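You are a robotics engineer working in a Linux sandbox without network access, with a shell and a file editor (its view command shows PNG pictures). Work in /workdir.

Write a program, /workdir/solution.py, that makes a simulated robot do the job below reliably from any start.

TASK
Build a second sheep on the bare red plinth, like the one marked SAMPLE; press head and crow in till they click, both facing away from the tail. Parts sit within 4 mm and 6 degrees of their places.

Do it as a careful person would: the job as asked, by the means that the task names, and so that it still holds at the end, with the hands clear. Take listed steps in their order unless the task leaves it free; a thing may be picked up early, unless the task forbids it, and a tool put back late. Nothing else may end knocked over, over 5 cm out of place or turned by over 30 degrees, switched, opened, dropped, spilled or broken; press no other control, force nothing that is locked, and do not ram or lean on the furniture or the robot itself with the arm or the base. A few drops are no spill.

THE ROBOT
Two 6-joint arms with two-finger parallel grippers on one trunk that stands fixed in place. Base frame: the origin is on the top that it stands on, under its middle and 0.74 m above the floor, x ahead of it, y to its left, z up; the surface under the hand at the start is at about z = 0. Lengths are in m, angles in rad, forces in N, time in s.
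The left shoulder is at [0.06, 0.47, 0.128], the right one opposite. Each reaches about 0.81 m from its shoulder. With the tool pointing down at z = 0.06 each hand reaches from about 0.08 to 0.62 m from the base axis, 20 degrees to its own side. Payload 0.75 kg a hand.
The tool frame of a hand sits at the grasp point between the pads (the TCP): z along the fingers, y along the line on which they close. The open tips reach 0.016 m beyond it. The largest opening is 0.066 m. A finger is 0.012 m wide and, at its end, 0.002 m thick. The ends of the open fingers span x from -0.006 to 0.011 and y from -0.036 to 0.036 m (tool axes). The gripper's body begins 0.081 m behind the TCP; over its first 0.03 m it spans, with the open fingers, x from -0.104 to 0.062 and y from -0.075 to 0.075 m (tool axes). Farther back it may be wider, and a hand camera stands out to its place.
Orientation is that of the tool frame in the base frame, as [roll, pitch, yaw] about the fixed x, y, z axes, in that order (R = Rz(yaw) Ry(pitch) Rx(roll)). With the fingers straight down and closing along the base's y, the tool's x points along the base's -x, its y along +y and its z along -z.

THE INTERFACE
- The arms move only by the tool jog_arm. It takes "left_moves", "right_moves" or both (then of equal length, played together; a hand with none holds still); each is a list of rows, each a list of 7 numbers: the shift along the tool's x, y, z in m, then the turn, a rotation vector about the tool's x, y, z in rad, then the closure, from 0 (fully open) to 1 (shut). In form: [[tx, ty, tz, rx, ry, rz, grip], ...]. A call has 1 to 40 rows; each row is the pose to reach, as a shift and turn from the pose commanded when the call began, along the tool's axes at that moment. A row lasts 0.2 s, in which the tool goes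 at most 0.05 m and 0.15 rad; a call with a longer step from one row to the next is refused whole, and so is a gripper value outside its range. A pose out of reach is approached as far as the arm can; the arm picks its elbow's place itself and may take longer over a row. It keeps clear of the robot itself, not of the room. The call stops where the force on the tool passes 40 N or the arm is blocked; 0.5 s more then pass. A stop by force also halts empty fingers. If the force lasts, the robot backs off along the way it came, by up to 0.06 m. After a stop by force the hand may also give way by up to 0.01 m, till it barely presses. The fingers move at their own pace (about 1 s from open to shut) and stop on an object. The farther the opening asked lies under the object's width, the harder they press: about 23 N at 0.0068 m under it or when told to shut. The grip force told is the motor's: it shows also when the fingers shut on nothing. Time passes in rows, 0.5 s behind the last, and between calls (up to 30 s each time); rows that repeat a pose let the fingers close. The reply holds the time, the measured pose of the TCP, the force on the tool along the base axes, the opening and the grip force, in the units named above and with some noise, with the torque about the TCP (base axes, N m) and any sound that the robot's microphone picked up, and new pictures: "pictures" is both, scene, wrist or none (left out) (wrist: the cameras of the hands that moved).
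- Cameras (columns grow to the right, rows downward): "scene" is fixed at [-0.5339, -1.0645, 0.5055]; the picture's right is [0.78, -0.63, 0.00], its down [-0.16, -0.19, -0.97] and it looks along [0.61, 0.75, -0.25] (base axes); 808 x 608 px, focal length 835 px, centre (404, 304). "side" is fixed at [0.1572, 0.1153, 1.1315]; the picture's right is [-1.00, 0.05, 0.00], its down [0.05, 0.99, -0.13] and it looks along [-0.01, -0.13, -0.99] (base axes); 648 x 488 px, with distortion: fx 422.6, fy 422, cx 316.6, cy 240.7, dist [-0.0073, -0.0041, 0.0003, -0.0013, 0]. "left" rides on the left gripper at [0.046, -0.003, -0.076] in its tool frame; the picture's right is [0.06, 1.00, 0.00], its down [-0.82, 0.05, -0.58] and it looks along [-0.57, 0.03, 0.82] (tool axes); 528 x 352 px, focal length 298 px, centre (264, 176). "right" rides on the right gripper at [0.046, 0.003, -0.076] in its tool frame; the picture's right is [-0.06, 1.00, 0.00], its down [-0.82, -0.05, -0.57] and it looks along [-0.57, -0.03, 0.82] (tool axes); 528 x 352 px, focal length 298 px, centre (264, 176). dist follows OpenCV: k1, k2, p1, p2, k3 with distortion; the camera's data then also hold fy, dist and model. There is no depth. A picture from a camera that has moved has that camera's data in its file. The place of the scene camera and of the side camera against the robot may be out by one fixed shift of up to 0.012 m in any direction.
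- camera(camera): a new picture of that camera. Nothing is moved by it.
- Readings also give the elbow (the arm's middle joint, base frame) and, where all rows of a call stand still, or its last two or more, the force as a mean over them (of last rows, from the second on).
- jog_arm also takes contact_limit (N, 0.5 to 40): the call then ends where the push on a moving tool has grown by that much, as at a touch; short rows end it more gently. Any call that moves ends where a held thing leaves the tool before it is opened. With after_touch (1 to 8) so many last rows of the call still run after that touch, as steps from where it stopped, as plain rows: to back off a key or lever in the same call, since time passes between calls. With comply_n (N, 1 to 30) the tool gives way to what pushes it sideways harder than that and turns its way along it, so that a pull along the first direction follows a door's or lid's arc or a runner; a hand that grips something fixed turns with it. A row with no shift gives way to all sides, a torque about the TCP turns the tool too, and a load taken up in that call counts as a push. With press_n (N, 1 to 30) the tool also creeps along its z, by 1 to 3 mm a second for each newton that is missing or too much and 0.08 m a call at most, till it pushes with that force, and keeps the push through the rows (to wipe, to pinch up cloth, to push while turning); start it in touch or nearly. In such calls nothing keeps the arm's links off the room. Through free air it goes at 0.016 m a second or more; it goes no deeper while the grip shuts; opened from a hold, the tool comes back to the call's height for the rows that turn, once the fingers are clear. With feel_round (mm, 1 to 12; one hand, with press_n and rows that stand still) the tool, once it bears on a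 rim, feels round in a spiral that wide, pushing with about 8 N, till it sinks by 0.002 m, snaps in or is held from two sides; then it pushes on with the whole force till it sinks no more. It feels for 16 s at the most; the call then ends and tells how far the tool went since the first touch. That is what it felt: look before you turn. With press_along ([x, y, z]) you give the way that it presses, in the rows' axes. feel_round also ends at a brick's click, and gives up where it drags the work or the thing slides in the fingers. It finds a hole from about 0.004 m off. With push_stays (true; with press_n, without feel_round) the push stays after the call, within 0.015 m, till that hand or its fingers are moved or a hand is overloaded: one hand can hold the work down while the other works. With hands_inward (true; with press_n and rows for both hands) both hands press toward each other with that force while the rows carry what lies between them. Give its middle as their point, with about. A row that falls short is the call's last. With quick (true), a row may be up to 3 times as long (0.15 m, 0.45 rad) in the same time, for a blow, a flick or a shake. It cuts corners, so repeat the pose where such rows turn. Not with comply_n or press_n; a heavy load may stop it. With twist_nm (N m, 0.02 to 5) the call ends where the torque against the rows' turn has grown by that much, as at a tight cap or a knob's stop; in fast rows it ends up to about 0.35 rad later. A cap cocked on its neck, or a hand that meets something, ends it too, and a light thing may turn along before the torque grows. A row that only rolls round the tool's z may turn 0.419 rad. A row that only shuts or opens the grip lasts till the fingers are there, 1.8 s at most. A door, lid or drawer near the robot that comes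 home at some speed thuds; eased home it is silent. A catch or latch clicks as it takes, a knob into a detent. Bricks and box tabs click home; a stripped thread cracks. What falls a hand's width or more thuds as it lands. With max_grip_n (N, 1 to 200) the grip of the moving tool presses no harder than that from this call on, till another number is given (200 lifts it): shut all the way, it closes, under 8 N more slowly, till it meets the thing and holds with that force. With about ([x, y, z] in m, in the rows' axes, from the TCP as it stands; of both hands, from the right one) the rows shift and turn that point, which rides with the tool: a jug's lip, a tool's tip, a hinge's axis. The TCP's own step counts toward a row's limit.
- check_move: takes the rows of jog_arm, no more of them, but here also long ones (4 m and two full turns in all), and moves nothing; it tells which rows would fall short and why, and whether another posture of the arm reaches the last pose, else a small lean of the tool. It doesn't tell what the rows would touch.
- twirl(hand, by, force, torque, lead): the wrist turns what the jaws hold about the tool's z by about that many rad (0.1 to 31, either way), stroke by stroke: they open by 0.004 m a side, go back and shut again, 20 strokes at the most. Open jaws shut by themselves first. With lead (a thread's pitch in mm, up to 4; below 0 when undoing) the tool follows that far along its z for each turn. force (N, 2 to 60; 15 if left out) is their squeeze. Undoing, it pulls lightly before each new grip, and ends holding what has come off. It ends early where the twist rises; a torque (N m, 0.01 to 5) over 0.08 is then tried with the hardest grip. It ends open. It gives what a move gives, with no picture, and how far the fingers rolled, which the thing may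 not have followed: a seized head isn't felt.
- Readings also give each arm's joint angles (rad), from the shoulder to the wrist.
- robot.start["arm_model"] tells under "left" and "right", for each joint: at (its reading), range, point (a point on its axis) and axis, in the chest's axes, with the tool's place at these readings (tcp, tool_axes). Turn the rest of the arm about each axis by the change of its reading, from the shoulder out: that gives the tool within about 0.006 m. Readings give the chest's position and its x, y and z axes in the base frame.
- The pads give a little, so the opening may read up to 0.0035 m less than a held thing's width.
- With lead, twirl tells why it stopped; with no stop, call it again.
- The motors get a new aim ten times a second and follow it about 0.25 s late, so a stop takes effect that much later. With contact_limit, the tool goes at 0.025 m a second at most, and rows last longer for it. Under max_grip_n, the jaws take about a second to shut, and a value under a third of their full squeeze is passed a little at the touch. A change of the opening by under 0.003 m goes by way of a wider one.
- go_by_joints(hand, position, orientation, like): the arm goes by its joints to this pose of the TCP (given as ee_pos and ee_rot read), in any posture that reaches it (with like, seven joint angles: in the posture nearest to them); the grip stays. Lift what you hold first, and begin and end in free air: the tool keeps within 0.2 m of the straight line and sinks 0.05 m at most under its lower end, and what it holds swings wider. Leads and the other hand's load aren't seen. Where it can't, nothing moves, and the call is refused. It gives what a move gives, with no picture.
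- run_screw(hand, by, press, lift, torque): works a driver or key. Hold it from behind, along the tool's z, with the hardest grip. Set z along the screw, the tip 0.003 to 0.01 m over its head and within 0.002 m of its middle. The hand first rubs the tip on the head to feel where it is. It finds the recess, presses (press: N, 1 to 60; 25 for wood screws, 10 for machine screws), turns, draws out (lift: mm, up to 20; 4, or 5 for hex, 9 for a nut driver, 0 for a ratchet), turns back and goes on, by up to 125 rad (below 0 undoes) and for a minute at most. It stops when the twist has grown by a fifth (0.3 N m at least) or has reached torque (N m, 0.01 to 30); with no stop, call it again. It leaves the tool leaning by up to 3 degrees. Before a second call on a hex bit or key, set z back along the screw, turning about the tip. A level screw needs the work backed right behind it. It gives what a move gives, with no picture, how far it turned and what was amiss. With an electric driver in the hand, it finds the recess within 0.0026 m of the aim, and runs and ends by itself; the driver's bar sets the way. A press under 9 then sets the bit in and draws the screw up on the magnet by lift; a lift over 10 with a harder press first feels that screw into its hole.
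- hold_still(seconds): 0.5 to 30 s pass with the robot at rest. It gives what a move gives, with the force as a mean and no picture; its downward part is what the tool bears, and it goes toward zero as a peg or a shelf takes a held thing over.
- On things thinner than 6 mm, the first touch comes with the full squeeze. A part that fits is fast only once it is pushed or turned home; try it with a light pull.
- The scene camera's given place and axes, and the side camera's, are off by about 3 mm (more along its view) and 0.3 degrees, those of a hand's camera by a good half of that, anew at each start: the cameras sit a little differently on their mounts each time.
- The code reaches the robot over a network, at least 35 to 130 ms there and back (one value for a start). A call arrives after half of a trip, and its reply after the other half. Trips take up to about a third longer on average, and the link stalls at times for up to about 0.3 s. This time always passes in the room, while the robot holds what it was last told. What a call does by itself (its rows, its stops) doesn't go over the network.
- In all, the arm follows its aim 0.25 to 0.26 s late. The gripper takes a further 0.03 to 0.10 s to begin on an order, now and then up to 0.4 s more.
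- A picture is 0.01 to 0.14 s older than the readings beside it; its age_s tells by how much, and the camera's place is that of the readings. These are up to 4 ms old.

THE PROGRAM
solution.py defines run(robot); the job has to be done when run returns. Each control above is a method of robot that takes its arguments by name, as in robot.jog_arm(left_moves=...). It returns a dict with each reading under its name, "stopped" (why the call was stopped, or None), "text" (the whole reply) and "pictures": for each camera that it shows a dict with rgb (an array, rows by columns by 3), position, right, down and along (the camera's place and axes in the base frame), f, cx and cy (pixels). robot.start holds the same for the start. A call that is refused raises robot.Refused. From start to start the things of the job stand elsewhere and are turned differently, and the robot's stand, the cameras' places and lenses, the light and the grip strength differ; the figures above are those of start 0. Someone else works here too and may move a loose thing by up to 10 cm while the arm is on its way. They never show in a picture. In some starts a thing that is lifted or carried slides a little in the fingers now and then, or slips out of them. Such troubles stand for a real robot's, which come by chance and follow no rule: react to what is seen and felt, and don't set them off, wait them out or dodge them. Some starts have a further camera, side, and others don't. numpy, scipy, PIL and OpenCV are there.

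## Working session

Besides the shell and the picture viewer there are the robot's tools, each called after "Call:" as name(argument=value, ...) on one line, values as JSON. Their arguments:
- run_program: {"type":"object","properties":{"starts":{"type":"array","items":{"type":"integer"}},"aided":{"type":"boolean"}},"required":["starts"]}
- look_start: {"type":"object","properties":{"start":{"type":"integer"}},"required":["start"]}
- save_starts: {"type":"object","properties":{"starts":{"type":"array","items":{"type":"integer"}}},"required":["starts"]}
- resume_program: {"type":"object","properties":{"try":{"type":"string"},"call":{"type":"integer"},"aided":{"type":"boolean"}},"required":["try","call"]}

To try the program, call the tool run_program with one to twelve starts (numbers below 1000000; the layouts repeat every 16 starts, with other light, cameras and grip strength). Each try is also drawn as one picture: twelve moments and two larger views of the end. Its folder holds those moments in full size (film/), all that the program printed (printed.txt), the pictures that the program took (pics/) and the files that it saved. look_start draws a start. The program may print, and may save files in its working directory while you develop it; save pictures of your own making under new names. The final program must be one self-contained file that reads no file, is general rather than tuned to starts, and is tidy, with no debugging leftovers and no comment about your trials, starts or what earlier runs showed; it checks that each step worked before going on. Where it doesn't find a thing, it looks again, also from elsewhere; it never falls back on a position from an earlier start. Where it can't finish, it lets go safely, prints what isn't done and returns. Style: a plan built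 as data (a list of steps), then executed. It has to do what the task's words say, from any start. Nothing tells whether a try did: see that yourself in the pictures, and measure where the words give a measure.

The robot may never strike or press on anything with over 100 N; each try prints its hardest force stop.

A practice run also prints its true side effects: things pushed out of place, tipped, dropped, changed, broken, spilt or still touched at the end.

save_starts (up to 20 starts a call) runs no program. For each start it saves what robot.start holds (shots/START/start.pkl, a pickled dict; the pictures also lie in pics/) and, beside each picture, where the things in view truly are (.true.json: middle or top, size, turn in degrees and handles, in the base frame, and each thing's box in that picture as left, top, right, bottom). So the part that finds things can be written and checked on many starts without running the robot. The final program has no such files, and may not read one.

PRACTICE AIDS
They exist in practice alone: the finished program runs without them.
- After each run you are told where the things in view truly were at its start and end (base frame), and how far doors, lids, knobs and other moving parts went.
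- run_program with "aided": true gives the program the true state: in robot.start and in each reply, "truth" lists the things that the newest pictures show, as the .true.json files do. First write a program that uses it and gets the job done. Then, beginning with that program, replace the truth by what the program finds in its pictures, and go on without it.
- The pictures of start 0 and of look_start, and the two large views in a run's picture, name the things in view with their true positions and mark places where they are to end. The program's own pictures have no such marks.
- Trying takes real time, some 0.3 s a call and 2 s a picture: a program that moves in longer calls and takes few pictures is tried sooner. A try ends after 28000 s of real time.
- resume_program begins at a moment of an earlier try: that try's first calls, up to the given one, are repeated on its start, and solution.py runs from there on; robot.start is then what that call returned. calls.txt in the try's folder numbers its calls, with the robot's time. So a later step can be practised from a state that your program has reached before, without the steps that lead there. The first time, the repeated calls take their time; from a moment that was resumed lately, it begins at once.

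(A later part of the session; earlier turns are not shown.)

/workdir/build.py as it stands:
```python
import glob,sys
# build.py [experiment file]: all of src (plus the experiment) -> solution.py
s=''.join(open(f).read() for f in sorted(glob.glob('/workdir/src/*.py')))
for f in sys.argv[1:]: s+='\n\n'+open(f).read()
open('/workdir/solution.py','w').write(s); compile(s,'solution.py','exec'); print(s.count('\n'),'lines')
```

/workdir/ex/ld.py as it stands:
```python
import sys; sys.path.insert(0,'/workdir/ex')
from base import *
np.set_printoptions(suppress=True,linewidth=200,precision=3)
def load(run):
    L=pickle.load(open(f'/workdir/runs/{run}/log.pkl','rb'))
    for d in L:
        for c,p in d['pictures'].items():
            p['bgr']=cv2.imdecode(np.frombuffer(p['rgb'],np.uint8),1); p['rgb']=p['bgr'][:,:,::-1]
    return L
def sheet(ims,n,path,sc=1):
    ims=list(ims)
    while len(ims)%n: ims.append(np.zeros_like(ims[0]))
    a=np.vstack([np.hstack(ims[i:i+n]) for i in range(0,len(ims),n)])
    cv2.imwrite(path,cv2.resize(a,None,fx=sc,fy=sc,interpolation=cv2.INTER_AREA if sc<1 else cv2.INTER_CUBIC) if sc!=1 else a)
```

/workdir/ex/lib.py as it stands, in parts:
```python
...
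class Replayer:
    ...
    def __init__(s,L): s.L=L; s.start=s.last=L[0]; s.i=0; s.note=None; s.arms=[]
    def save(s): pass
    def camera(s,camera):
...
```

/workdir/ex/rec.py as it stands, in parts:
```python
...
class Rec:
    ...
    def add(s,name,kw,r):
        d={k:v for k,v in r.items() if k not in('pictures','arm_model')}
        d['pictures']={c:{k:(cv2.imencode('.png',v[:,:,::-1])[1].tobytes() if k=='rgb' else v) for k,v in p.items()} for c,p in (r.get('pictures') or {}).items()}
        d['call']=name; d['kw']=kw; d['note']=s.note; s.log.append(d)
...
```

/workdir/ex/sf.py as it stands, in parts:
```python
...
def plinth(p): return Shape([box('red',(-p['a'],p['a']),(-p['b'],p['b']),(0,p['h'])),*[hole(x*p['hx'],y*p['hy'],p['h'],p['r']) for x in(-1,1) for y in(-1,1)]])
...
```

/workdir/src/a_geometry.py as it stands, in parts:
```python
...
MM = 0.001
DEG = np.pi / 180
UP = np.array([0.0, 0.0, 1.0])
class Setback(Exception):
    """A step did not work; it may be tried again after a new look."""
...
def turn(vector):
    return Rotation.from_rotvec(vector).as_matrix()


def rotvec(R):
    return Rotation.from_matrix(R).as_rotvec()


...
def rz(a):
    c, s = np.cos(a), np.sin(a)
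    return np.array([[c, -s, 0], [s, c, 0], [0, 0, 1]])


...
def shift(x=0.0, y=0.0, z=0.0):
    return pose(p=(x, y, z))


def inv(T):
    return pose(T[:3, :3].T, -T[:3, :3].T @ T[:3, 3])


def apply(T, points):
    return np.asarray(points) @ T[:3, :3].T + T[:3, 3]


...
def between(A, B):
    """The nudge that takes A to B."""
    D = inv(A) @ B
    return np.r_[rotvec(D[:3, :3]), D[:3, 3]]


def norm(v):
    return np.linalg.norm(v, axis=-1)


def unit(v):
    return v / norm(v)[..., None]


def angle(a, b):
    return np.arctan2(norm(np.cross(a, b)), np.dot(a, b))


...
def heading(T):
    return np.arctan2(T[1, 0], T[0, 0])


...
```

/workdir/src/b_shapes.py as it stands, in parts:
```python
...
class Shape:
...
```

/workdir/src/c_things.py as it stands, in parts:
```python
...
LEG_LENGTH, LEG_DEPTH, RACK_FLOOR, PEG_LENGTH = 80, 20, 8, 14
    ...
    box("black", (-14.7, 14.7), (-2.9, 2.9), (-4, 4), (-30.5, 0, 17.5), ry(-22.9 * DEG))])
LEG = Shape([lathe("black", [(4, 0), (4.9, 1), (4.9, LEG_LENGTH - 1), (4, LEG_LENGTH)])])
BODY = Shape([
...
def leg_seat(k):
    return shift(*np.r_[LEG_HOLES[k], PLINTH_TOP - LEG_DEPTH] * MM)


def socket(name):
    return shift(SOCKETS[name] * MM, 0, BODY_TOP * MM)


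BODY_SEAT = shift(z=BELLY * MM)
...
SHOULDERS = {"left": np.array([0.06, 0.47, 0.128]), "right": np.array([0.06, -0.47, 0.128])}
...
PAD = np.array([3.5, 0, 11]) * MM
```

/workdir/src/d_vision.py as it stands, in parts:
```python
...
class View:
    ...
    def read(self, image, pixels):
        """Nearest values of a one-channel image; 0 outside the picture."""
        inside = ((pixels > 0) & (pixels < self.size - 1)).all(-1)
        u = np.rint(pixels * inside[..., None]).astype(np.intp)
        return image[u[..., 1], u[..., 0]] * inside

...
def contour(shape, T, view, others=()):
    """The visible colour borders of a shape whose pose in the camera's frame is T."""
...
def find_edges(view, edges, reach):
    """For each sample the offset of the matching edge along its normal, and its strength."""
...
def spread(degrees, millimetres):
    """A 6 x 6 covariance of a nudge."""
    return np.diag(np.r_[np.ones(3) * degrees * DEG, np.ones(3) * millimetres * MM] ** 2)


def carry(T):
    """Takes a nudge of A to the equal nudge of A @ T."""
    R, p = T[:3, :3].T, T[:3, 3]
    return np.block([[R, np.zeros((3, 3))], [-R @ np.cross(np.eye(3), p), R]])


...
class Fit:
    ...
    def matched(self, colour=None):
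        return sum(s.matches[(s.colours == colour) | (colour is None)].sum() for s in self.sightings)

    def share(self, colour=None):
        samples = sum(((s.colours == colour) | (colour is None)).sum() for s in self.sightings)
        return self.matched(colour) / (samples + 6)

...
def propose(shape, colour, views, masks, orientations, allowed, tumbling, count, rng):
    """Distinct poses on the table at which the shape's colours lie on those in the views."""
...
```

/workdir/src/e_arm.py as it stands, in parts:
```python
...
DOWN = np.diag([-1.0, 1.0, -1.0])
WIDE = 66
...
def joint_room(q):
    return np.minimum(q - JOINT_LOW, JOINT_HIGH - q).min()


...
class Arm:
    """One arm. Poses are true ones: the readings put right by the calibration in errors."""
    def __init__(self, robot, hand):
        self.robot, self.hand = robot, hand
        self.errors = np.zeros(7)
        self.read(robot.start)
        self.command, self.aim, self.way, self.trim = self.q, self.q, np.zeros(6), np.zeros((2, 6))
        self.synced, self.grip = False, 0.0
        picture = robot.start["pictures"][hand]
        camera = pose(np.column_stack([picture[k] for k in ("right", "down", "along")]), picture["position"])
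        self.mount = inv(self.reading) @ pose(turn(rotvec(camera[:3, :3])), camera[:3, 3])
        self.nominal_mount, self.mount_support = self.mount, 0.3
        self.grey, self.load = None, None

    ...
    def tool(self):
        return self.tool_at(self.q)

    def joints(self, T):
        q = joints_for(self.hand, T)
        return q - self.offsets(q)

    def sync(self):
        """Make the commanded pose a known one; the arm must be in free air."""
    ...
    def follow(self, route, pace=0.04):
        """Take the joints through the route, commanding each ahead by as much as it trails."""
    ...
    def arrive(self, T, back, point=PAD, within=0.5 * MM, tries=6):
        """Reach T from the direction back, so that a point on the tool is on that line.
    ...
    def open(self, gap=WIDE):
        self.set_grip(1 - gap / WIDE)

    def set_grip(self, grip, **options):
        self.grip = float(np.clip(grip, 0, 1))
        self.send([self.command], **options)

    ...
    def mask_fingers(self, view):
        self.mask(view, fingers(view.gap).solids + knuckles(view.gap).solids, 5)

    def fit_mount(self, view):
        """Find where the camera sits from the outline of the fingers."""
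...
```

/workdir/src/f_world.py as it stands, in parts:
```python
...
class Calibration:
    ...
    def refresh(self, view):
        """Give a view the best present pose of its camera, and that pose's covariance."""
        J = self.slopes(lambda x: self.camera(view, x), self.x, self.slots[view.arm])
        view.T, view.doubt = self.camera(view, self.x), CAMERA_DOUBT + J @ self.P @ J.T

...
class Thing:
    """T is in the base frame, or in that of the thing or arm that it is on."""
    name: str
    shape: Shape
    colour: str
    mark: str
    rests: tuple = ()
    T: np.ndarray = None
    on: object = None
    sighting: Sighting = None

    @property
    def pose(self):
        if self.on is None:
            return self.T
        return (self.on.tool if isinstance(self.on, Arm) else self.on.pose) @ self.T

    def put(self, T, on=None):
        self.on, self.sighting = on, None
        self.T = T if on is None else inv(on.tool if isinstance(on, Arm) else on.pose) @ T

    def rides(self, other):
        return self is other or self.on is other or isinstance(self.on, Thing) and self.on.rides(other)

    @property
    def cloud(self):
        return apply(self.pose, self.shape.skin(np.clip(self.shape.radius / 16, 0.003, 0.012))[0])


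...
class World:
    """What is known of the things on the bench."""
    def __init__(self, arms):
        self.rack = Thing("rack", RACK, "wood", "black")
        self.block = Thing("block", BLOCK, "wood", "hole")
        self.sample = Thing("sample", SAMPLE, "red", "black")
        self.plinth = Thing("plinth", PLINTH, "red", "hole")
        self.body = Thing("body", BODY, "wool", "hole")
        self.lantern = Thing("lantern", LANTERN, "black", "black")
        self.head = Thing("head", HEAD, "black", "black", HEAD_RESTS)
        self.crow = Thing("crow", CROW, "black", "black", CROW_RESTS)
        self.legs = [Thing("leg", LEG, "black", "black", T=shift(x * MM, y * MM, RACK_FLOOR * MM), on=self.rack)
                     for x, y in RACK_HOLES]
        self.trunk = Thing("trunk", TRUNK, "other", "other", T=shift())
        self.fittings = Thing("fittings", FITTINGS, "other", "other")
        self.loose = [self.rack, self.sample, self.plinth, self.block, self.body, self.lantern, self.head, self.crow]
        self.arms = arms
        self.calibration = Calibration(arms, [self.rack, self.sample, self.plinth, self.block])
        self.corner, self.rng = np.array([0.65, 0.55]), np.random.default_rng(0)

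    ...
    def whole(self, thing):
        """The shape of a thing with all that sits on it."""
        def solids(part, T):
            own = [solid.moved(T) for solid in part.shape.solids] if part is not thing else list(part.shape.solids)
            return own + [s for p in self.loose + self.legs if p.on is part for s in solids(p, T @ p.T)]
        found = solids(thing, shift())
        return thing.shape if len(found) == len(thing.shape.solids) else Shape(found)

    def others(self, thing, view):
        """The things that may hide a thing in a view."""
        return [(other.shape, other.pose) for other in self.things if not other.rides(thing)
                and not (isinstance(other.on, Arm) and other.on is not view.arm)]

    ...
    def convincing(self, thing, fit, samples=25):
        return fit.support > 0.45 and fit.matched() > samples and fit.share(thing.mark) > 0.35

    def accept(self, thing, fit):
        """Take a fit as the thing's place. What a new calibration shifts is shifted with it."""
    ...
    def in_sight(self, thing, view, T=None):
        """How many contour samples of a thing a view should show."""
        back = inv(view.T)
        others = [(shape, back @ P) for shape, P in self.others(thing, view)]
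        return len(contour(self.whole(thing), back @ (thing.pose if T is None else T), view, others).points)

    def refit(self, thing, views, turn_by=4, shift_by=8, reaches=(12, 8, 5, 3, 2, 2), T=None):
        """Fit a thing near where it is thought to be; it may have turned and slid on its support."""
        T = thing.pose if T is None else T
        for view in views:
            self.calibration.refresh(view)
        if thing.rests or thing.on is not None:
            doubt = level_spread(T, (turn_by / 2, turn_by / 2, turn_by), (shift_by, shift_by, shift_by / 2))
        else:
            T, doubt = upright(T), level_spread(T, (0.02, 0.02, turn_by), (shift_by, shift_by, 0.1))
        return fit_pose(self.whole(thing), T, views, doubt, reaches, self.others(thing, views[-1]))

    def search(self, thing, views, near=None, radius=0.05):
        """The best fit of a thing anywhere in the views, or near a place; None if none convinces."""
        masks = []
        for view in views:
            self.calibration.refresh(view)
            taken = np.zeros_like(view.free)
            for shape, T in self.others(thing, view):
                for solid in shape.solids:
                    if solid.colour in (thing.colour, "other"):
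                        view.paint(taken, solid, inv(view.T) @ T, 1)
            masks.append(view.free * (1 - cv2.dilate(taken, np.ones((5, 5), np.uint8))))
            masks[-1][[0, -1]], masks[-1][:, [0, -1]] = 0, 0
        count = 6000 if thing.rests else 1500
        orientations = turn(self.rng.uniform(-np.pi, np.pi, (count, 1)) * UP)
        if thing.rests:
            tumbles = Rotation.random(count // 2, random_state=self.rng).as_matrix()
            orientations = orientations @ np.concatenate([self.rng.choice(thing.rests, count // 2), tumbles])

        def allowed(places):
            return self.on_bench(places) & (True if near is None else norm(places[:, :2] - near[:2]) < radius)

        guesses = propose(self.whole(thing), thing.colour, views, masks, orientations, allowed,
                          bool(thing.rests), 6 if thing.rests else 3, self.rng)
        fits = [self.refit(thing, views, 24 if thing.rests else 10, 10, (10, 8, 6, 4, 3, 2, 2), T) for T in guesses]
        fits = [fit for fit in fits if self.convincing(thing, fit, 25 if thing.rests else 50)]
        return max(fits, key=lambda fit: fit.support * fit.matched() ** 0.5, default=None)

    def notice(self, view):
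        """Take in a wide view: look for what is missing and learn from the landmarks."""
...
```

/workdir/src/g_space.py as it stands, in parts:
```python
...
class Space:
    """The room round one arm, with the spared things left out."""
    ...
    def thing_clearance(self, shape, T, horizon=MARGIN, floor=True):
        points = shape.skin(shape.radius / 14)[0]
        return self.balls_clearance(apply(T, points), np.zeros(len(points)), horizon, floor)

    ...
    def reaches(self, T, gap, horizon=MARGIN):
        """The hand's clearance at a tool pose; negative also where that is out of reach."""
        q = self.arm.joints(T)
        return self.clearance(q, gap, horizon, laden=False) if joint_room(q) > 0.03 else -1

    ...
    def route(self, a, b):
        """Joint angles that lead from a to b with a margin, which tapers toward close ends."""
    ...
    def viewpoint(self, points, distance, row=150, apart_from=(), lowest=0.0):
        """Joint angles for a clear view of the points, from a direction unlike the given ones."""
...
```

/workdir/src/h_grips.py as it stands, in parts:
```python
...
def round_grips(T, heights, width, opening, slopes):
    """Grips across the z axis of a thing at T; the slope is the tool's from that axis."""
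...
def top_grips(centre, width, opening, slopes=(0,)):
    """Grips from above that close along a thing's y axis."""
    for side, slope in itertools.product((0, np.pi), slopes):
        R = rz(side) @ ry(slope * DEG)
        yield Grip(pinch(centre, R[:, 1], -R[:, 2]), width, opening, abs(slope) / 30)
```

View /workdir/v/a.png

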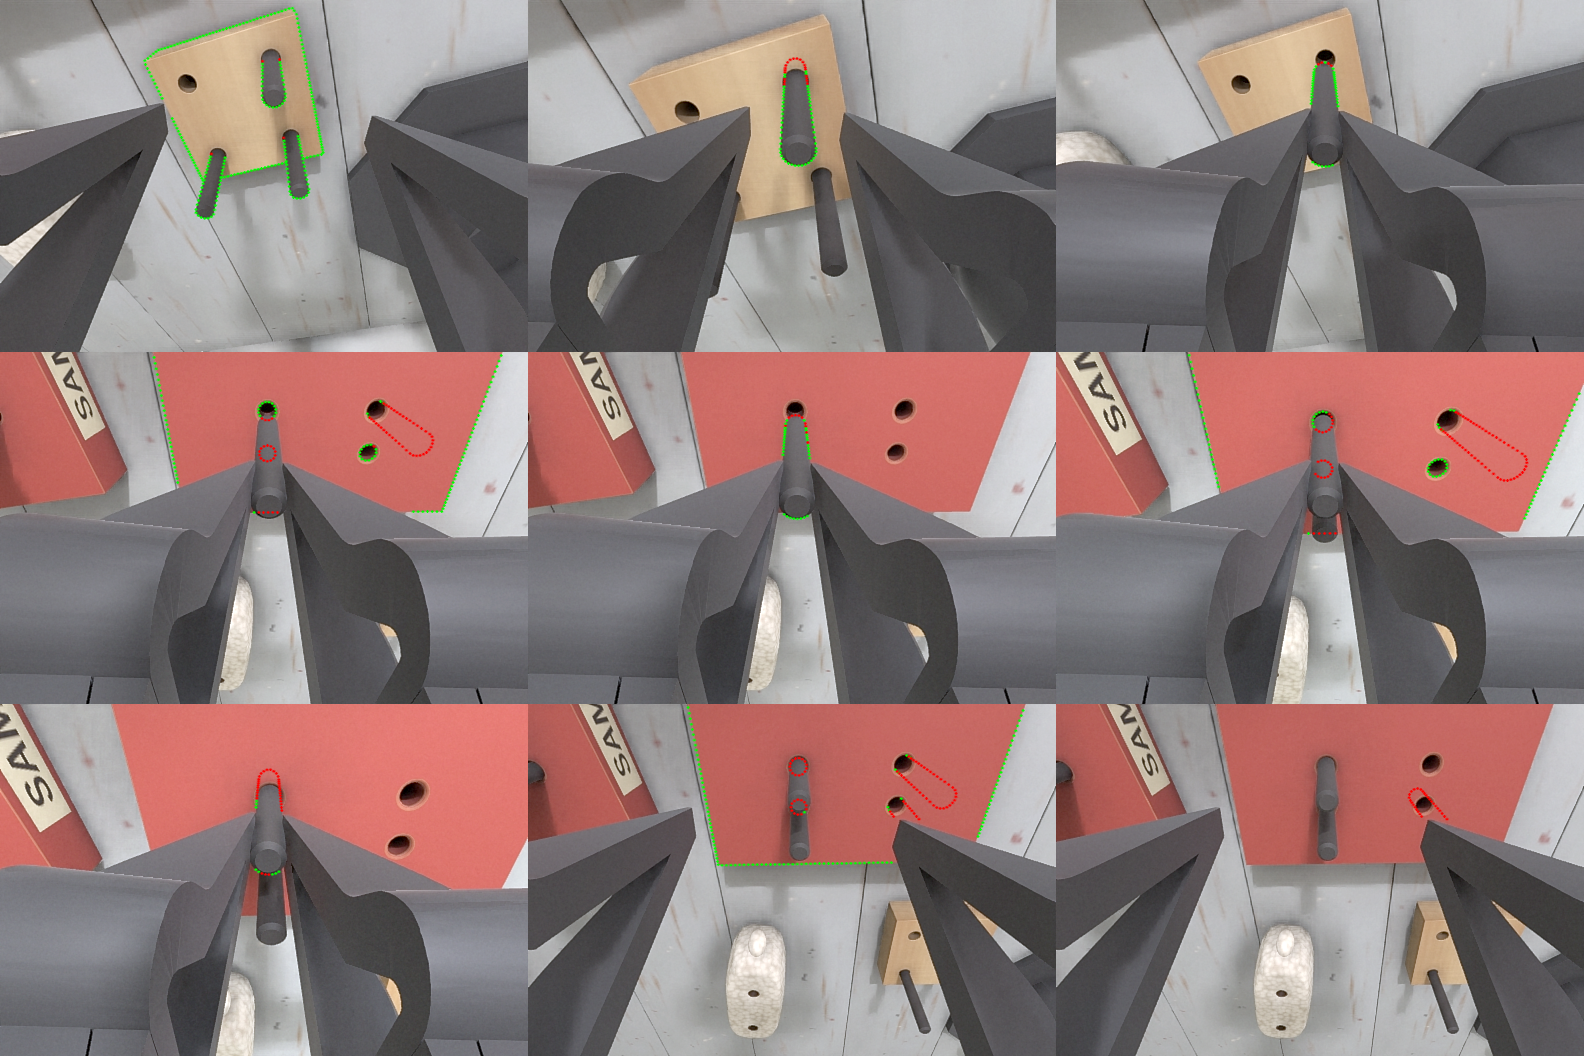

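```bash
cd /workdir
python - <<'E'
s=open('src/c_things.py').read()
s=s.replace('[(4, 0), (4.9, 1), (4.9, LEG_LENGTH - 1), (4, LEG_LENGTH)]','[(3.9, 0), (5, 1.2), (5, LEG_LENGTH - 1.2), (3.9, LEG_LENGTH)]')
open('src/c_things.py','w').write(s)
s=open('src/f_world.py').read()
s=s.replace('''        guesses = propose(''','''        guesses = [thing.pose] * (near is not None) + propose(''')
s=s.replace('''                          bool(thing.rests), 6 if''','''                                                              bool(thing.rests), 6 if''')
s=s.replace('''        if thing.rests:
            tumbles''','''        if thing.twofold:
            known = 0.3 if thing.T is None else heading(thing.T)
            orientations = turn((known + self.rng.uniform(-0.5, 0.5, (count, 1)) * np.pi) * UP)
        if thing.rests:
            tumbles''')
s=s.replace('''    rests: tuple = ()
''','''    rests: tuple = ()
    twofold: bool = False
''')
s=s.replace('RACK, "wood", "black")','RACK, "wood", "black", twofold=True)').replace('BLOCK, "wood", "hole")','BLOCK, "wood", "hole", twofold=True)').replace('PLINTH, "red", "hole")','PLINTH, "red", "hole", twofold=True)')
s=s.replace('''        if thing.rests or thing.on is not None:
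            doubt =''','''        if isinstance(thing.on, Arm):
            A = carry(thing.T)
            slide = np.r_[0, 0, 0, T[2, :3]] * shift_by * MM
            doubt = A @ carry(shift(*-PAD)) @ spread(np.array([1, 4, 2]) * turn_by / 4, np.array([0.8, 0.4, 0.8]))
            doubt = doubt @ (A @ carry(shift(*-PAD))).T + np.outer(slide, slide)
        elif thing.rests or thing.on is not None:
            doubt =''')
s=s.replace('''        for view in views:
            self.calibration.refresh(view)
        if isinstance''','''        for view in views:
            self.calibration.refresh(view)
            if isinstance(thing.on, Arm):
                view.doubt = spread(0.05, 0.2)
        if isinstance''')
open('src/f_world.py','w').write(s)
E
cat > src/i_builder.py <<'E'


# ------------------------------------------------------------------ skills

SURVEY = {"left": [(0.30, 0.30), (0.48, 0.22), (0.42, 0.0), (0.17, 0.05), (0.30, -0.12)],
          "right": [(0.44, -0.17), (0.17, -0.14)]}
PARKING = {"left": pose(DOWN, (0.33, 0.41, 0.32)), "right": pose(DOWN, (0.33, -0.47, 0.32))}
SAFE_HEIGHT = 0.265
STANDOFF = 0.045


class Builder:
    def __init__(self, robot):
        self.left, self.right = self.arms = [Arm(robot, "left"), Arm(robot, "right")]
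        self.world = World(self.arms)
        self.active = None

    # ---- moving

    def travel(self, arm, q):
        if self.active not in (None, arm):
            self.travel(self.active, self.active.joints(PARKING[self.active.hand]))
        self.active = arm
        arm.follow(Space(self.world, arm).route(arm.aim, q))

    def lift_arms(self):
        for arm in (self.right, self.left):
            arm.sync()
            arm.open()
            T, shoulder = arm.tool, SHOULDERS[arm.hand]
            if arm is self.right and T[1, 3] > -0.2:
                T[:2, 3] = shoulder[:2] + 0.42 * unit(T[:2, 3] - shoulder[:2])
            T[2, 3] = max(T[2, 3], 0.31)
            arm.slide(T, 0.04)
        self.right.follow([self.right.joints(PARKING["right"])])

    # ---- looking

    def snap(self, arm):
        view = arm.snap()
        if arm.grey is None:
            arm.grey = view.grey
        if arm.mount_support < 0.7 and view.gap > 60 and arm.load is None:
            arm.fit_mount(view)
        arm.mask_fingers(view)
        self.world.calibration.refresh(view)
        return view

    def survey(self):
        world = self.world
        for arm in self.arms:
            for x, y in SURVEY[arm.hand]:
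                if arm is self.left or any(thing.T is None for thing in world.loose):
                    self.travel(arm, Space(world, arm).viewpoint(np.array([[x, y, 0]]), 0.4, lowest=SAFE_HEIGHT))
                    world.notice(self.snap(arm))

    def track(self, thing, views, turn_by=3, shift_by=4):
        """Bring a thing's place up to date; it must be seen about where it was."""
        fit = self.world.refit(thing, views, turn_by, shift_by)
        if not self.world.convincing(thing, fit, 12):
            raise Setback(f"the {thing.name} is not where it was")
        self.world.accept(thing, fit)
        return fit

    def inspect(self, thing, arm):
        """Look at a small loose thing from two sides."""
        world, views, points = self.world, [], thing.cloud[::12]
        for _ in range(2):
            q = Space(world, arm, [thing]).viewpoint(points, 0.19, apart_from=[unit(points.mean(0) - v.T[:3, 3]) for v in views])
            if q is None:
                raise Setback(f"no view of the {thing.name}")
            self.travel(arm, q)
            views.append(self.snap(arm))
            world.landmarks(views[-1])
        fit = world.search(thing, views, thing.pose[:3, 3], 0.07)
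        if fit is None:
            raise Setback(f"the {thing.name} is not where it was")
        world.accept(thing, fit)
        return views

    # ---- choosing

    def best_goal(self, arm, thing, grip, held, goals, host):
        """The cost and pose of the best of the goals for a thing that lies at held in the tool."""
        space, bystanders = Space(self.world, arm, [thing]), Space(self.world, arm, [thing, host])
        options = []
        for goal, cost in goals:
            q = arm.joints(goal @ inv(held))
            if joint_room(q) > 0.05:
                options.append((cost + strain(q) + 0.03 * np.abs(q - arm.q).sum(), goal))
        best = np.inf, None
        for cost, goal in sorted(options, key=lambda option: option[0]):
            if cost >= best[0]:
                break
            T = goal @ inv(held)
            poses = [T, shift(z=0.02) @ T, shift(z=0.045) @ T, T @ shift(z=-0.02), T @ shift(z=-STANDOFF)]
            room = least(space.reaches(P, grip.opening, 0.008) for P in poses)
            room = min(room, bystanders.thing_clearance(thing.shape, goal, 0.008))
            if room > 0 and cost + crowding(room) < best[0]:
                best = cost + crowding(room), goal
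        return best

    def best_grip(self, thing, grips, goals, host, arms):
        """The cost, arm and grip with which a thing is best taken to one of the goals."""
        options, spaces = [], {arm: Space(self.world, arm) for arm in arms}
        for arm, grip in itertools.product(arms, grips):
            q = arm.joints(thing.pose @ grip.T)
            if joint_room(q) > 0.05:
                options.append((grip.cost + strain(q) + 0.03 * np.abs(q - arm.q).sum(), arm, grip))
        best = np.inf, None, None
        for cost, arm, grip in sorted(options, key=lambda option: option[0]):
            if cost + 0.2 >= best[0]:
                break
            T = thing.pose @ grip.T
            poses = [(T, grip.width + 5), (T, grip.opening), (T @ shift(z=-0.012), grip.opening),
                     (T @ shift(z=-0.025), grip.opening), (T @ shift(z=-STANDOFF), WIDE), (shift(z=0.04) @ T, WIDE)]
            room = least(spaces[arm].reaches(P, gap, 0.008) for P, gap in poses[:2])
            if room > 0 and cost + crowding(room) < best[0]:
                room = min(room, least(spaces[arm].reaches(P, gap, 0.008) for P, gap in poses[2:]))
            if room > 0 and cost + crowding(room) < best[0]:
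                cost += crowding(room) + self.best_goal(arm, thing, grip, inv(grip.T), goals, host)[0]
                if cost < best[0]:
                    best = cost, arm, grip
        return best

    # ---- handling

    def grasp(self, arm, thing, grip, views=()):
        arm.open()
        self.travel(arm, arm.joints(thing.pose @ grip.T @ shift(z=-STANDOFF)))
        views = [*views, self.snap(arm)]
        if thing.on is None:
            self.track(thing, views)
        else:
            self.track(thing.on, views[-1:])
        arm.open(grip.opening)
        back = -(thing.pose @ grip.T)[:3, 2]
        arm.slide(shift(*0.008 * back) @ thing.pose @ grip.T)
        arm.arrive(thing.pose @ grip.T, back)
        self.track(thing, [*views, self.snap(arm)], 2, 1.5)
        if norm(apply(arm.tool, PAD) - apply(thing.pose @ grip.T, PAD)) > 1.5 * MM:
            arm.arrive(thing.pose @ grip.T, back)
        arm.set_grip(1)
        if not -4 < arm.gap - grip.width < 1.5:
            raise Setback(f"the fingers shut to {arm.gap:.0f} mm on the {thing.name}")
        thing.put(thing.pose, arm)
        thing.T, arm.load, arm.held_by = centred(thing.T, grip), thing, grip

    def check_load(self, arm, view=None):
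        if arm.gap < arm.held_by.width - 4.5:
            raise Setback(f"the {arm.load.name} slipped out")
        if view:
            self.track(arm.load, [view], 4, 2)

    def release(self, arm, host):
        thing, arm.load = arm.load, None
        thing.put(thing.pose, host)
        arm.open(arm.held_by.opening)
        arm.slide(arm.target @ shift(z=-STANDOFF))
        arm.open()

    def insert(self, arm, host, goal, depth, tip, aside=0.0):
        """Lower the load into its hole; at the goal the point tip of it is depth mm deep."""
        thing, seat = arm.load, inv(host.pose) @ goal

        def tool_pose(height):
            return host.pose @ seat @ shift(z=(depth + height) * MM) @ inv(thing.T)

        def offset():
            return (apply(inv(host.pose @ seat) @ thing.pose, tip) - tip) / MM - (0, 0, depth)

        def look():
            view = self.snap(arm)
            self.track(host, [view], 2, 3)
            self.check_load(arm, view)

        self.travel(arm, arm.joints(tool_pose(22) @ shift(y=aside)))
        look()
        arm.slide(tool_pose(11))
        for _ in range(3):
            arm.arrive(tool_pose(3), UP, apply(thing.T, tip))
            if aside:
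                break
            look()
            if norm(offset()[:2]) < 0.8:
                break
        arm.slide(tool_pose(-5), 0.004)
        if offset()[2] > -2.5:
            arm.slide(tool_pose(12))
            raise Setback(f"the {thing.name} did not enter its hole")
        arm.slide(tool_pose(-depth), 0.004)
        return tool_pose, offset

    def stand_leg(self, k):
        world, leg = self.world, self.world.legs[k]
        goals = [(world.plinth.pose @ leg_seat(k) @ pose(rz(a * 15 * DEG)), 0) for a in range(24)]
        _, arm, grip = self.best_grip(leg, list(round_grips(leg.pose, [66], 10, 28, [0])), goals, world.plinth, [self.left])
        self.grasp(arm, leg, grip)
        arm.slide(shift(z=0.04) @ arm.target)
        self.check_load(arm, self.snap(arm))
        goal = self.best_goal(arm, leg, grip, leg.T, goals, world.plinth)[1]
        tool_pose, offset = self.insert(arm, world.plinth, goal, LEG_DEPTH, np.zeros(3))
        arm.slide(tool_pose(-LEG_DEPTH - 3), 0.004)
        self.release(arm, world.plinth)
        leg.T = leg_seat(k)
        self.track(world.plinth, [self.snap(arm)])

    def set_body(self):
        world, body = self.world, self.world.body
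        goals = [(world.plinth.pose @ pose(rz(a)) @ BODY_SEAT, 0) for a in (0, np.pi)]
        _, arm, grip = self.best_grip(body, list(top_grips((0, 0, 35), 57, WIDE)), goals, world.plinth, [self.left])
        self.grasp(arm, body, grip)
        arm.slide(shift(z=0.04) @ arm.target)
        self.check_load(arm, self.snap(arm))
        goal = self.best_goal(arm, body, grip, body.T, goals, world.plinth)[1]
        seat = inv(world.plinth.pose) @ goal
        tool_pose, offset = self.insert(arm, world.plinth, goal, 14, np.zeros(3), 0.075)
        print("body", offset().round(1), arm.force.round(0))
        arm.slide(tool_pose(-18), 0.004)
        print("body", offset().round(1), arm.force.round(0))
        self.release(arm, world.plinth)
        body.T = seat
        self.track(world.plinth, [self.snap(arm)])

    def plug(self, name):
        world = self.world
        thing = getattr(world, name)
        views = self.inspect(thing, self.left if thing.pose[1, 3] > -0.13 else self.right)
        heights, width, opening = {"head": ([8, 10], 22, 36), "crow": ([3.5, 5], 16, 28)}[name]
        grips = list(round_grips(thing.pose, heights, width, opening, [s * a for a in range(40, 91, 5) for s in (1, -1)]))
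        goals = [(world.body.pose @ socket(name) @ shift(z=4 * MM) @ pose(rz(a * 15 * DEG)), abs(a) / 30) for a in range(-11, 13)]
        cost, arm, grip = self.best_grip(thing, grips, goals, world.body, self.arms)
        if arm is None:
            raise Setback(f"no grip on the {name}")
        print(name, arm.hand, "cost", round(cost, 2), "slope", np.degrees(angle(-grip.T[:3, 2], UP)).round(), "cam up", grip.T[2, 0].round(1), "tilt", np.degrees(angle(-(thing.pose @ grip.T)[:3, 2], UP)).round())
        self.grasp(arm, thing, grip, views)
        arm.slide(shift(z=0.04) @ arm.target)
        self.check_load(arm, self.snap(arm))
        goal = self.best_goal(arm, thing, grip, thing.T, goals, world.body)[1]
        tool_pose, offset = self.insert(arm, world.body, goal, PEG_LENGTH - 4, np.array([0, 0, -PEG_LENGTH * MM]))
        self.check_load(arm, self.snap(arm))
        print(name, offset().round(1), arm.force.round(0))
        self.release(arm, world.body)
        view = self.snap(arm)
        self.track(world.body, [view])
        self.track(thing, [view], 6, 3)
        print(name, "sits", (thing.T[:3, 3] / MM).round(1), np.degrees(rotvec(thing.T[:3, :3])).round(1))
E
cat >> src/h_grips.py <<'E'


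def centred(T, grip):
    """Where a thing at T in the tool's frame gets to as the fingers shut on it."""
    G = T @ grip.T
    centre = apply(G, PAD)
    axis = np.cross(G[:3, 1], (0, 1, 0))
    return shift(centre[0], 0, centre[2]) @ pose(turn(axis)) @ shift(*-centre) @ T


def strain(q):
    return 3 * max(0.0, 0.3 - joint_room(q))


def crowding(room):
    return 2 * MM / max(room, 0.5 * MM) - 0.25


def least(rooms, enough=1 * MM):
    """The smallest of some clearances; negative as soon as one is too small."""
    smallest = np.inf
    for room in rooms:
        if room < enough:
            return -1
        smallest = min(smallest, room)
    return smallest
E
cat >> src/f_world.py <<'E'

    def landmarks(self, view):
        """Bring the calibration up to date on the landmarks that a view shows."""
        for thing in (self.rack, self.sample, self.plinth, self.block):
            self.calibration.refresh(view)
            if thing.T is not None and self.in_sight(thing, view) > 60:
                fit = self.refit(thing, [view])
                if fit.support > 0.6:
                    self.accept(thing, fit)
E
cat > ex/dev.py <<'E'
import pickle,time,io,os,traceback
class Rec:
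    def __init__(s,robot):
        s._r=robot; s.Refused=robot.Refused; s.start=robot.start; s.log=[]; s.note=None; s.add('start',{},robot.start)
    def add(s,name,kw,r):
        d={k:v for k,v in r.items() if k not in('pictures','arm_model')}
        d['pictures']={c:{k:(cv2.imencode('.png',v[:,:,::-1])[1].tobytes() if k=='rgb' else v) for k,v in p.items()} for c,p in (r.get('pictures') or {}).items()}
        d['call']=name; d['kw']=kw; d['note']=s.note; s.log.append(d)
    def __getattr__(s,name):
        def f(**kw):
            r=getattr(s._r,name)(**kw); s.add(name,kw,r); return r
        return f
    def save(s): pickle.dump(s.log,open('log.pkl','wb'))
def freeze(obj,robot):
    G={id(v):k for k,v in globals().items() if isinstance(v,(type,Shape)) and getattr(v,'__module__',None)==Shape.__module__}
    G[id(robot)]='ROBOT'; f=io.BytesIO()
    class P(pickle.Pickler):
        def persistent_id(s,o):
            if isinstance(o,np.ndarray) and o.size>100000: return 'NONE'
            if isinstance(o,bytes) and len(o)>20000: return 'NONE'
            return G.get(id(o))
    P(f).dump(obj); return f.getvalue()
def thaw(b,robot):
    class U(pickle.Unpickler):
        def persistent_load(s,k): return None if k=='NONE' else robot if k=='ROBOT' else globals()[k]
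    return U(io.BytesIO(b)).load()
FITS=[]
_accept,_refit=World.accept,World.refit
def _track(self,thing,views,*a,_t=Builder.track,**k):
    f=self.world.refit(thing,views,*(a or (3,4))); d=between(thing.pose,f.sightings[-1].view.T@f.sightings[-1].T)
    TRACE.append(f"c{len(getattr(self.left.robot,'log',[]))-1} {thing.name} s={f.support:.2f}/{f.matched():.0f} m={f.share(thing.mark):.2f} {np.degrees(d[:3]).round(1)} {(d[3:]/MM).round(1)}")
    return _t(self,thing,views,*a,**k)
TRACE=[]; Builder.track=_track
def develop(robot,steps,resume=None):
    robot=Rec(robot); t0=time.time(); np.set_printoptions(suppress=True,linewidth=150); C={}; first=0; calls=0
    try:
        if resume:
            first,calls,b=pickle.load(open(f'/workdir/runs/{resume[0]}/checks.pkl','rb'))[resume[1]]; B=thaw(b,robot)
            for a in B.arms: a.read(robot.start)
        else: B=Builder(robot)
        for i,(name,*args) in enumerate(steps):
            if i<first: continue
            C[i]=(i,calls+len(robot.log)-1,freeze(B,robot)); robot.note=(i,name,*args); TRACE.append(f'--- {i} {name} {args} call {C[i][1]}')
            (getattr(B,name) if isinstance(name,str) else functools.partial(name,B))(*args)
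        C[len(steps)]=(len(steps),calls+len(robot.log)-1,freeze(B,robot))
    except Exception as e:
        TRACE.append(traceback.format_exc()); print('FAILED',robot.note,repr(e))
    finally:
        robot.note=None; robot.save(); pickle.dump(C,open('checks.pkl','wb')); open('trace.txt','w').write('\n'.join(TRACE)+'\n'); print('wall',round(time.time()-t0))
E
cat > ex/e6.py <<'E'
def run(robot):
    develop(robot,[('lift_arms',),('survey',),*[('stand_leg',k) for k in range(4)],('set_body',),('plug','head')])
E
python build.py ex/dev.py ex/e6.py
```

```text
1519 lines
```

Call:
run_program(starts=[0,5,9], aided=true)

```text
start 0: the program ran to its end; ended at 65 s after 42 calls; force stops 0; side effects: sheep leg is still touched; sheep leg does not stay where it was left; picture: runs/011_start0/film.png
truly, at the start (base frame, m): red drilled plinth middle [0.322, 0.173, 0.02], turned 179.0 degrees; black dowel leg middle [0.199, 0.366, 0.048], turned -90.0 degrees; black dowel leg middle [0.251, 0.366, 0.048], turned -90.0 degrees; black dowel leg middle [0.199, 0.314, 0.048], turned -90.0 degrees; black dowel leg middle [0.251, 0.314, 0.048], turned -90.0 degrees; woolly sheep body middle [0.4, 0.369, 0.03], turned -97.0 degrees; black sheep head middle [0.103, -0.097, 0.012], turned -7.0 degrees; wooden crow middle [0.149, 0.069, 0.009], turned 65.0 degrees; cracked chimney middle [0.265, -0.405, 0.062], turned -90.0 degrees; yellow acorn finial middle [0.317, -0.25, 0.175], turned -90.0 degrees; yellow acorn finial middle [0.224, -0.304, 0.175], turned -90.0 degrees; scrap tray middle [0.275, -0.54, 0.015], turned -90.0 degrees; leaflet middle [0.584, -0.33, 0.133], turned -90.0 degrees; round lantern roof middle [0.255, -0.25, 0.189],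 turned -90.0 degrees; white chimney middle [0.255, -0.25, 0.086], turned -90.0 degrees; black candle lantern middle [0.255, -0.25, 0.084], turned -90.0 degrees
truly, at the end (base frame, m): red drilled plinth middle [0.322, 0.173, 0.02], turned 179.0 degrees; black dowel leg middle [0.199, 0.366, 0.048], turned -90.0 degrees; black dowel leg middle [0.353, 0.185, 0.083], turned -106.0 degrees; black dowel leg middle [0.199, 0.314, 0.048], turned -90.0 degrees; black dowel leg middle [0.251, 0.314, 0.048], turned -90.0 degrees; woolly sheep body middle [0.4, 0.369, 0.03], turned -97.0 degrees; black sheep head middle [0.103, -0.097, 0.012], turned -7.0 degrees; wooden crow middle [0.149, 0.069, 0.009], turned 65.0 degrees; finished sample sheep middle [0.529, 0.129, 0.097], turned -82.0 degrees; yellow acorn finial middle [0.224, -0.304, 0.175], turned -90.0 degrees; yellow acorn finial middle [0.317, -0.25, 0.175], turned -90.0 degrees; cracked chimney middle [0.265, -0.405, 0.062], turned -90.0 degrees; round lantern roof middle [0.255, -0.25, 0.189], turned -90.0 degrees; scrap tray middle [0.275, -0.54, 0.015], turned -90.0 degrees; yellow acorn finial middle [0.224, -0.196, 0.175], turned -90.0 degrees; white chimney middle [0.255, -0.25, 0.086], turned -90.0 degrees
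FAILED (2, 'stand_leg', 0) Setback('the leg is not where it was')
wall 99

start 5: the program ran to its end; ended at 60 s after 36 calls; force stops 0; side effects: sheep leg is still touched; picture: runs/011_start5/film.png
truly, at the start (base frame, m): red drilled plinth middle [0.278, 0.092, 0.02], turned -3.0 degrees; black dowel leg middle [0.249, 0.266, 0.048], turned -90.0 degrees; black dowel leg middle [0.301, 0.266, 0.048], turned -90.0 degrees; black dowel leg middle [0.249, 0.214, 0.048], turned -90.0 degrees; black dowel leg middle [0.301, 0.214, 0.048], turned -90.0 degrees; woolly sheep body middle [0.491, 0.296, 0.03], turned -79.0 degrees; black sheep head middle [0.17, -0.159, 0.012], turned 1.0 degrees; wooden crow middle [0.162, 0.019, 0.009], turned -14.0 degrees; yellow acorn finial middle [0.274, -0.296, 0.175], turned -90.0 degrees; finished sample sheep middle [0.529, 0.025, 0.097], turned -73.0 degrees; round lantern roof middle [0.305, -0.35, 0.189], turned -90.0 degrees; yellow acorn finial middle [0.367, -0.35, 0.175], turned -90.0 degrees; white chimney middle [0.305, -0.35, 0.086], turned -90.0 degrees; black candle lantern middle [0.305, -0.35, 0.084], turned -90.0 degrees; yellow acorn finial middle [0.274, -0.404, 0.175], turned -90.0 degrees
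truly, at the end (base frame, m): red drilled plinth middle [0.278, 0.092, 0.02], turned -3.0 degrees; black dowel leg middle [0.249, 0.266, 0.048], turned -90.0 degrees; black dowel leg middle [0.301, 0.266, 0.048], turned -90.0 degrees; black dowel leg middle [0.249, 0.214, 0.048], turned -90.0 degrees; black dowel leg middle [0.31, 0.104, 0.101], turned -93.0 degrees; woolly sheep body middle [0.491, 0.296, 0.03], turned -79.0 degrees; black sheep head middle [0.17, -0.159, 0.012], turned 1.0 degrees; wooden crow middle [0.162, 0.019, 0.009], turned -14.0 degrees; yellow acorn finial middle [0.274, -0.404, 0.175], turned -90.0 degrees; yellow acorn finial middle [0.367, -0.35, 0.175], turned -90.0 degrees; round lantern roof middle [0.305, -0.35, 0.189], turned -90.0 degrees; yellow acorn finial middle [0.274, -0.296, 0.175], turned -90.0 degrees; finished sample sheep middle [0.529, 0.025, 0.097], turned -73.0 degrees; cracked chimney middle [0.315, -0.505, 0.062], turned -90.0 degrees; white chimney middle [0.305, -0.35, 0.086], turned -90.0 degrees; black candle lantern middle [0.305, -0.35, 0.084], turned -90.0 degrees
FAILED (2, 'stand_leg', 0) Setback('the leg is not where it was')
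wall 79

start 9: the program ran to its end; ended at 42 s after 29 calls; force stops 0; side effects: sheep leg is still touched; picture: runs/011_start9/film.png
truly, at the start (base frame, m): red drilled plinth middle [0.227, 0.066, 0.02], turned 176.0 degrees; black dowel leg middle [0.249, 0.316, 0.048], turned -90.0 degrees; black dowel leg middle [0.301, 0.316, 0.048], turned -90.0 degrees; black dowel leg middle [0.249, 0.264, 0.048], turned -90.0 degrees; black dowel leg middle [0.301, 0.264, 0.048], turned -90.0 degrees; woolly sheep body middle [0.435, 0.203, 0.03], turned -60.0 degrees; black sheep head middle [0.204, 0.249, 0.012], turned 144.0 degrees; wooden crow middle [0.212, -0.077, 0.008], turned 63.0 degrees; cracked chimney middle [0.315, -0.455, 0.062], turned -90.0 degrees; yellow acorn finial middle [0.274, -0.354, 0.175], turned -90.0 degrees; yellow acorn finial middle [0.367, -0.3, 0.175], turned -90.0 degrees; round lantern roof middle [0.305, -0.3, 0.189], turned -90.0 degrees; white chimney middle [0.305, -0.3, 0.086], turned -90.0 degrees; scrap tray middle [0.325, -0.59, 0.015], turned -90.0 degrees; yellow acorn finial middle [0.274, -0.246, 0.175], turned -90.0 degrees; black candle lantern middle [0.305, -0.3, 0.084], turned -90.0 degrees
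truly, at the end (base frame, m): red drilled plinth middle [0.227, 0.066, 0.02], turned 176.0 degrees; black dowel leg middle [0.249, 0.316, 0.048], turned -90.0 degrees; black dowel leg middle [0.257, 0.076, 0.099], turned -124.0 degrees; black dowel leg middle [0.249, 0.264, 0.048], turned -90.0 degrees; black dowel leg middle [0.301, 0.264, 0.048], turned -90.0 degrees; woolly sheep body middle [0.435, 0.203, 0.03], turned -60.0 degrees; black sheep head middle [0.204, 0.249, 0.012], turned 144.0 degrees; wooden crow middle [0.212, -0.077, 0.008], turned 63.0 degrees; yellow acorn finial middle [0.274, -0.354, 0.175], turned -90.0 degrees; yellow acorn finial middle [0.367, -0.3, 0.175], turned -90.0 degrees; round lantern roof middle [0.305, -0.3, 0.189], turned -90.0 degrees; cracked chimney middle [0.315, -0.455, 0.062], turned -90.0 degrees; yellow acorn finial middle [0.274, -0.246, 0.175], turned -90.0 degrees; white chimney middle [0.305, -0.3, 0.086], turned -90.0 degrees; finished sample sheep middle [0.578, 0.094, 0.097], turned -94.0 degrees; scrap tray middle [0.325, -0.59, 0.015], turned -90.0 degrees
FAILED (2, 'stand_leg', 0) Setback('the leg is not where it was')
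wall 59
```

```bash
cd /workdir && cat > ex/rp.py <<'E'
# rp.py RUN EXPERIMENT.py first_call last_call [step]: replays a run with the present code and draws the fits between the calls
from lib import *
import io,contextlib
exec(open('/workdir/ex/dev.py').read())
run_,lo,hi=sys.argv[1],int(sys.argv[3]),int(sys.argv[4]); R=Replayer(load(run_)); ims=[]; last={}
def show(W,thing,f):
    for s in f.sightings[-1:]:
        v=s.view; key=id(v)
        if not lo<=R.i<=hi: return
        if key not in last:
            last[key]=len(ims); im=(255*np.clip(v.rgb*.6,0,1)**.7).astype(np.uint8)[:,:,::-1].copy(); ims.append(im); KEEP.append(v)
            cv2.putText(im,f'c{R.i}',(3,345),0,.5,(255,255,0),1)
        im=ims[last[key]]; e=contour(W.whole(thing),s.T,v,[(o,inv(v.T)@P) for o,P in W.others(thing,v)])
        if len(e.points):
            o,w=find_edges(v,e,2)
            for u,a,b in zip(e.pixels,o,w): cv2.circle(im,tuple(np.rint(u*8).astype(int)),6,(0,255,0) if b>.3 and abs(a)<1.3 else (0,0,255),-1,cv2.LINE_AA,3)
KEEP=[]; _c=World.convincing; _a=World.accept; _tr=Builder.track
def acc(W,t,f): show(W,t,f); _a(W,t,f)
World.accept=acc
def tr(B,t,views,*a,**k):
    try: return _tr(B,t,views,*a,**k)
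    except Setback: show(B.world,t,B.world.refit(t,views,*(a or (3,4)))); raise
    finally: TRACE[-1]=f'c{R.i}'+TRACE[-1][TRACE[-1].index(' '):]
Builder.track=tr
def develop(robot,steps,resume=None):
    C=pickle.load(open(f'/workdir/runs/{run_}/checks.pkl','rb')); base=C[min(C)][1]
    k=int(sys.argv[5]) if len(sys.argv)>5 else max(i for i in C if C[i][1]-base<=lo)
    B=thaw(C[k][2],R); R.i=C[k][1]-base; R.arms=B.arms; R.last=B.left.reply; globals()['B']=B
    for name,*args in steps[k:]:
        if R.i>hi: break
        (getattr(B,name) if isinstance(name,str) else functools.partial(name,B))(*args)
exec(open(sys.argv[2]).read())
try: run(R)
except (Setback,SystemExit) as e: print('END',repr(e))
print('\n'.join(t for t in TRACE if lo<=int(t.split()[0][1:])<=hi))
if ims: sheet(ims[-12:],min(3,len(ims)),'/workdir/v/a.png')
E
export OMP_NUM_THREADS=1; rm -f v/a.png; tail -n 14 runs/011_start9/trace.txt | grep -v "^ "; python ex/rp.py 011_start9 ex/e6.py 17 40
```

```text
<run_path>.Setback: the leg is not where it was
Traceback (most recent call last):
  File "/workdir/ex/rp.py", line 21, in tr
    try: return _tr(B,t,views,*a,**k)
                ~~~^^^^^^^^^^^^^^^^^^
  File "<string>", line 31, in _track
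TypeError: object of type 'function' has no len()

During handling of the above exception, another exception occurred:

Traceback (most recent call last):
  File "/workdir/ex/rp.py", line 33, in <module>
    try: run(R)
         ~~~^^^
  File "<string>", line 2, in run
  File "/workdir/ex/rp.py", line 31, in develop
    (getattr(B,name) if isinstance(name,str) else functools.partial(name,B))(*args)
    ~~~~~~~~~~~~~~~~~~~~~~~~~~~~~~~~~~~~~~~~~~~~~~~~~~~~~~~~~~~~~~~~~~~~~~~~^^^^^^^
  File "<string>", line 1415, in stand_leg
  File "<string>", line 1352, in grasp
  File "/workdir/ex/rp.py", line 23, in tr
    finally: TRACE[-1]=f'c{R.i}'+TRACE[-1][TRACE[-1].index(' '):]
                                 ~~~~~^^^^
IndexError: list index out of range
```

View /workdir/v/a.png

```text
The path /workdir/v/a.png does not exist. Please provide a valid path.
```

```bash
cd /workdir && sed -i "s/    def save(s): pass/    def save(s): pass\n    log=property(lambda s: range(s.i+1))/" ex/lib.py && sed -i "/finally: TRACE/d" ex/rp.py; export OMP_NUM_THREADS=1; python ex/rp.py 011_start9 ex/e6.py 17 40
```

```text
END Setback('the leg is not where it was')
c20 rack s=0.90/141 m=0.83 [-0.   0.2  0.3] [-0.9 -0.9  0.4]
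c24 leg s=0.81/68 m=0.81 [ 0.1 -0.1 -0.1] [ 0.5 -0.5  0.3]
c27 leg s=0.76/36 m=0.76 [ 0.4 -0.2 -0. ] [ 0.2  0.5 -0.1]
c29 plinth s=0.95/119 m=0.89 [-0.   0.1 -0.1] [0.8 0.3 1.6]
c29 leg s=0.42/20 m=0.42 [ 0.3  0.2 -0. ] [-0.3  0.4  0.1]
```

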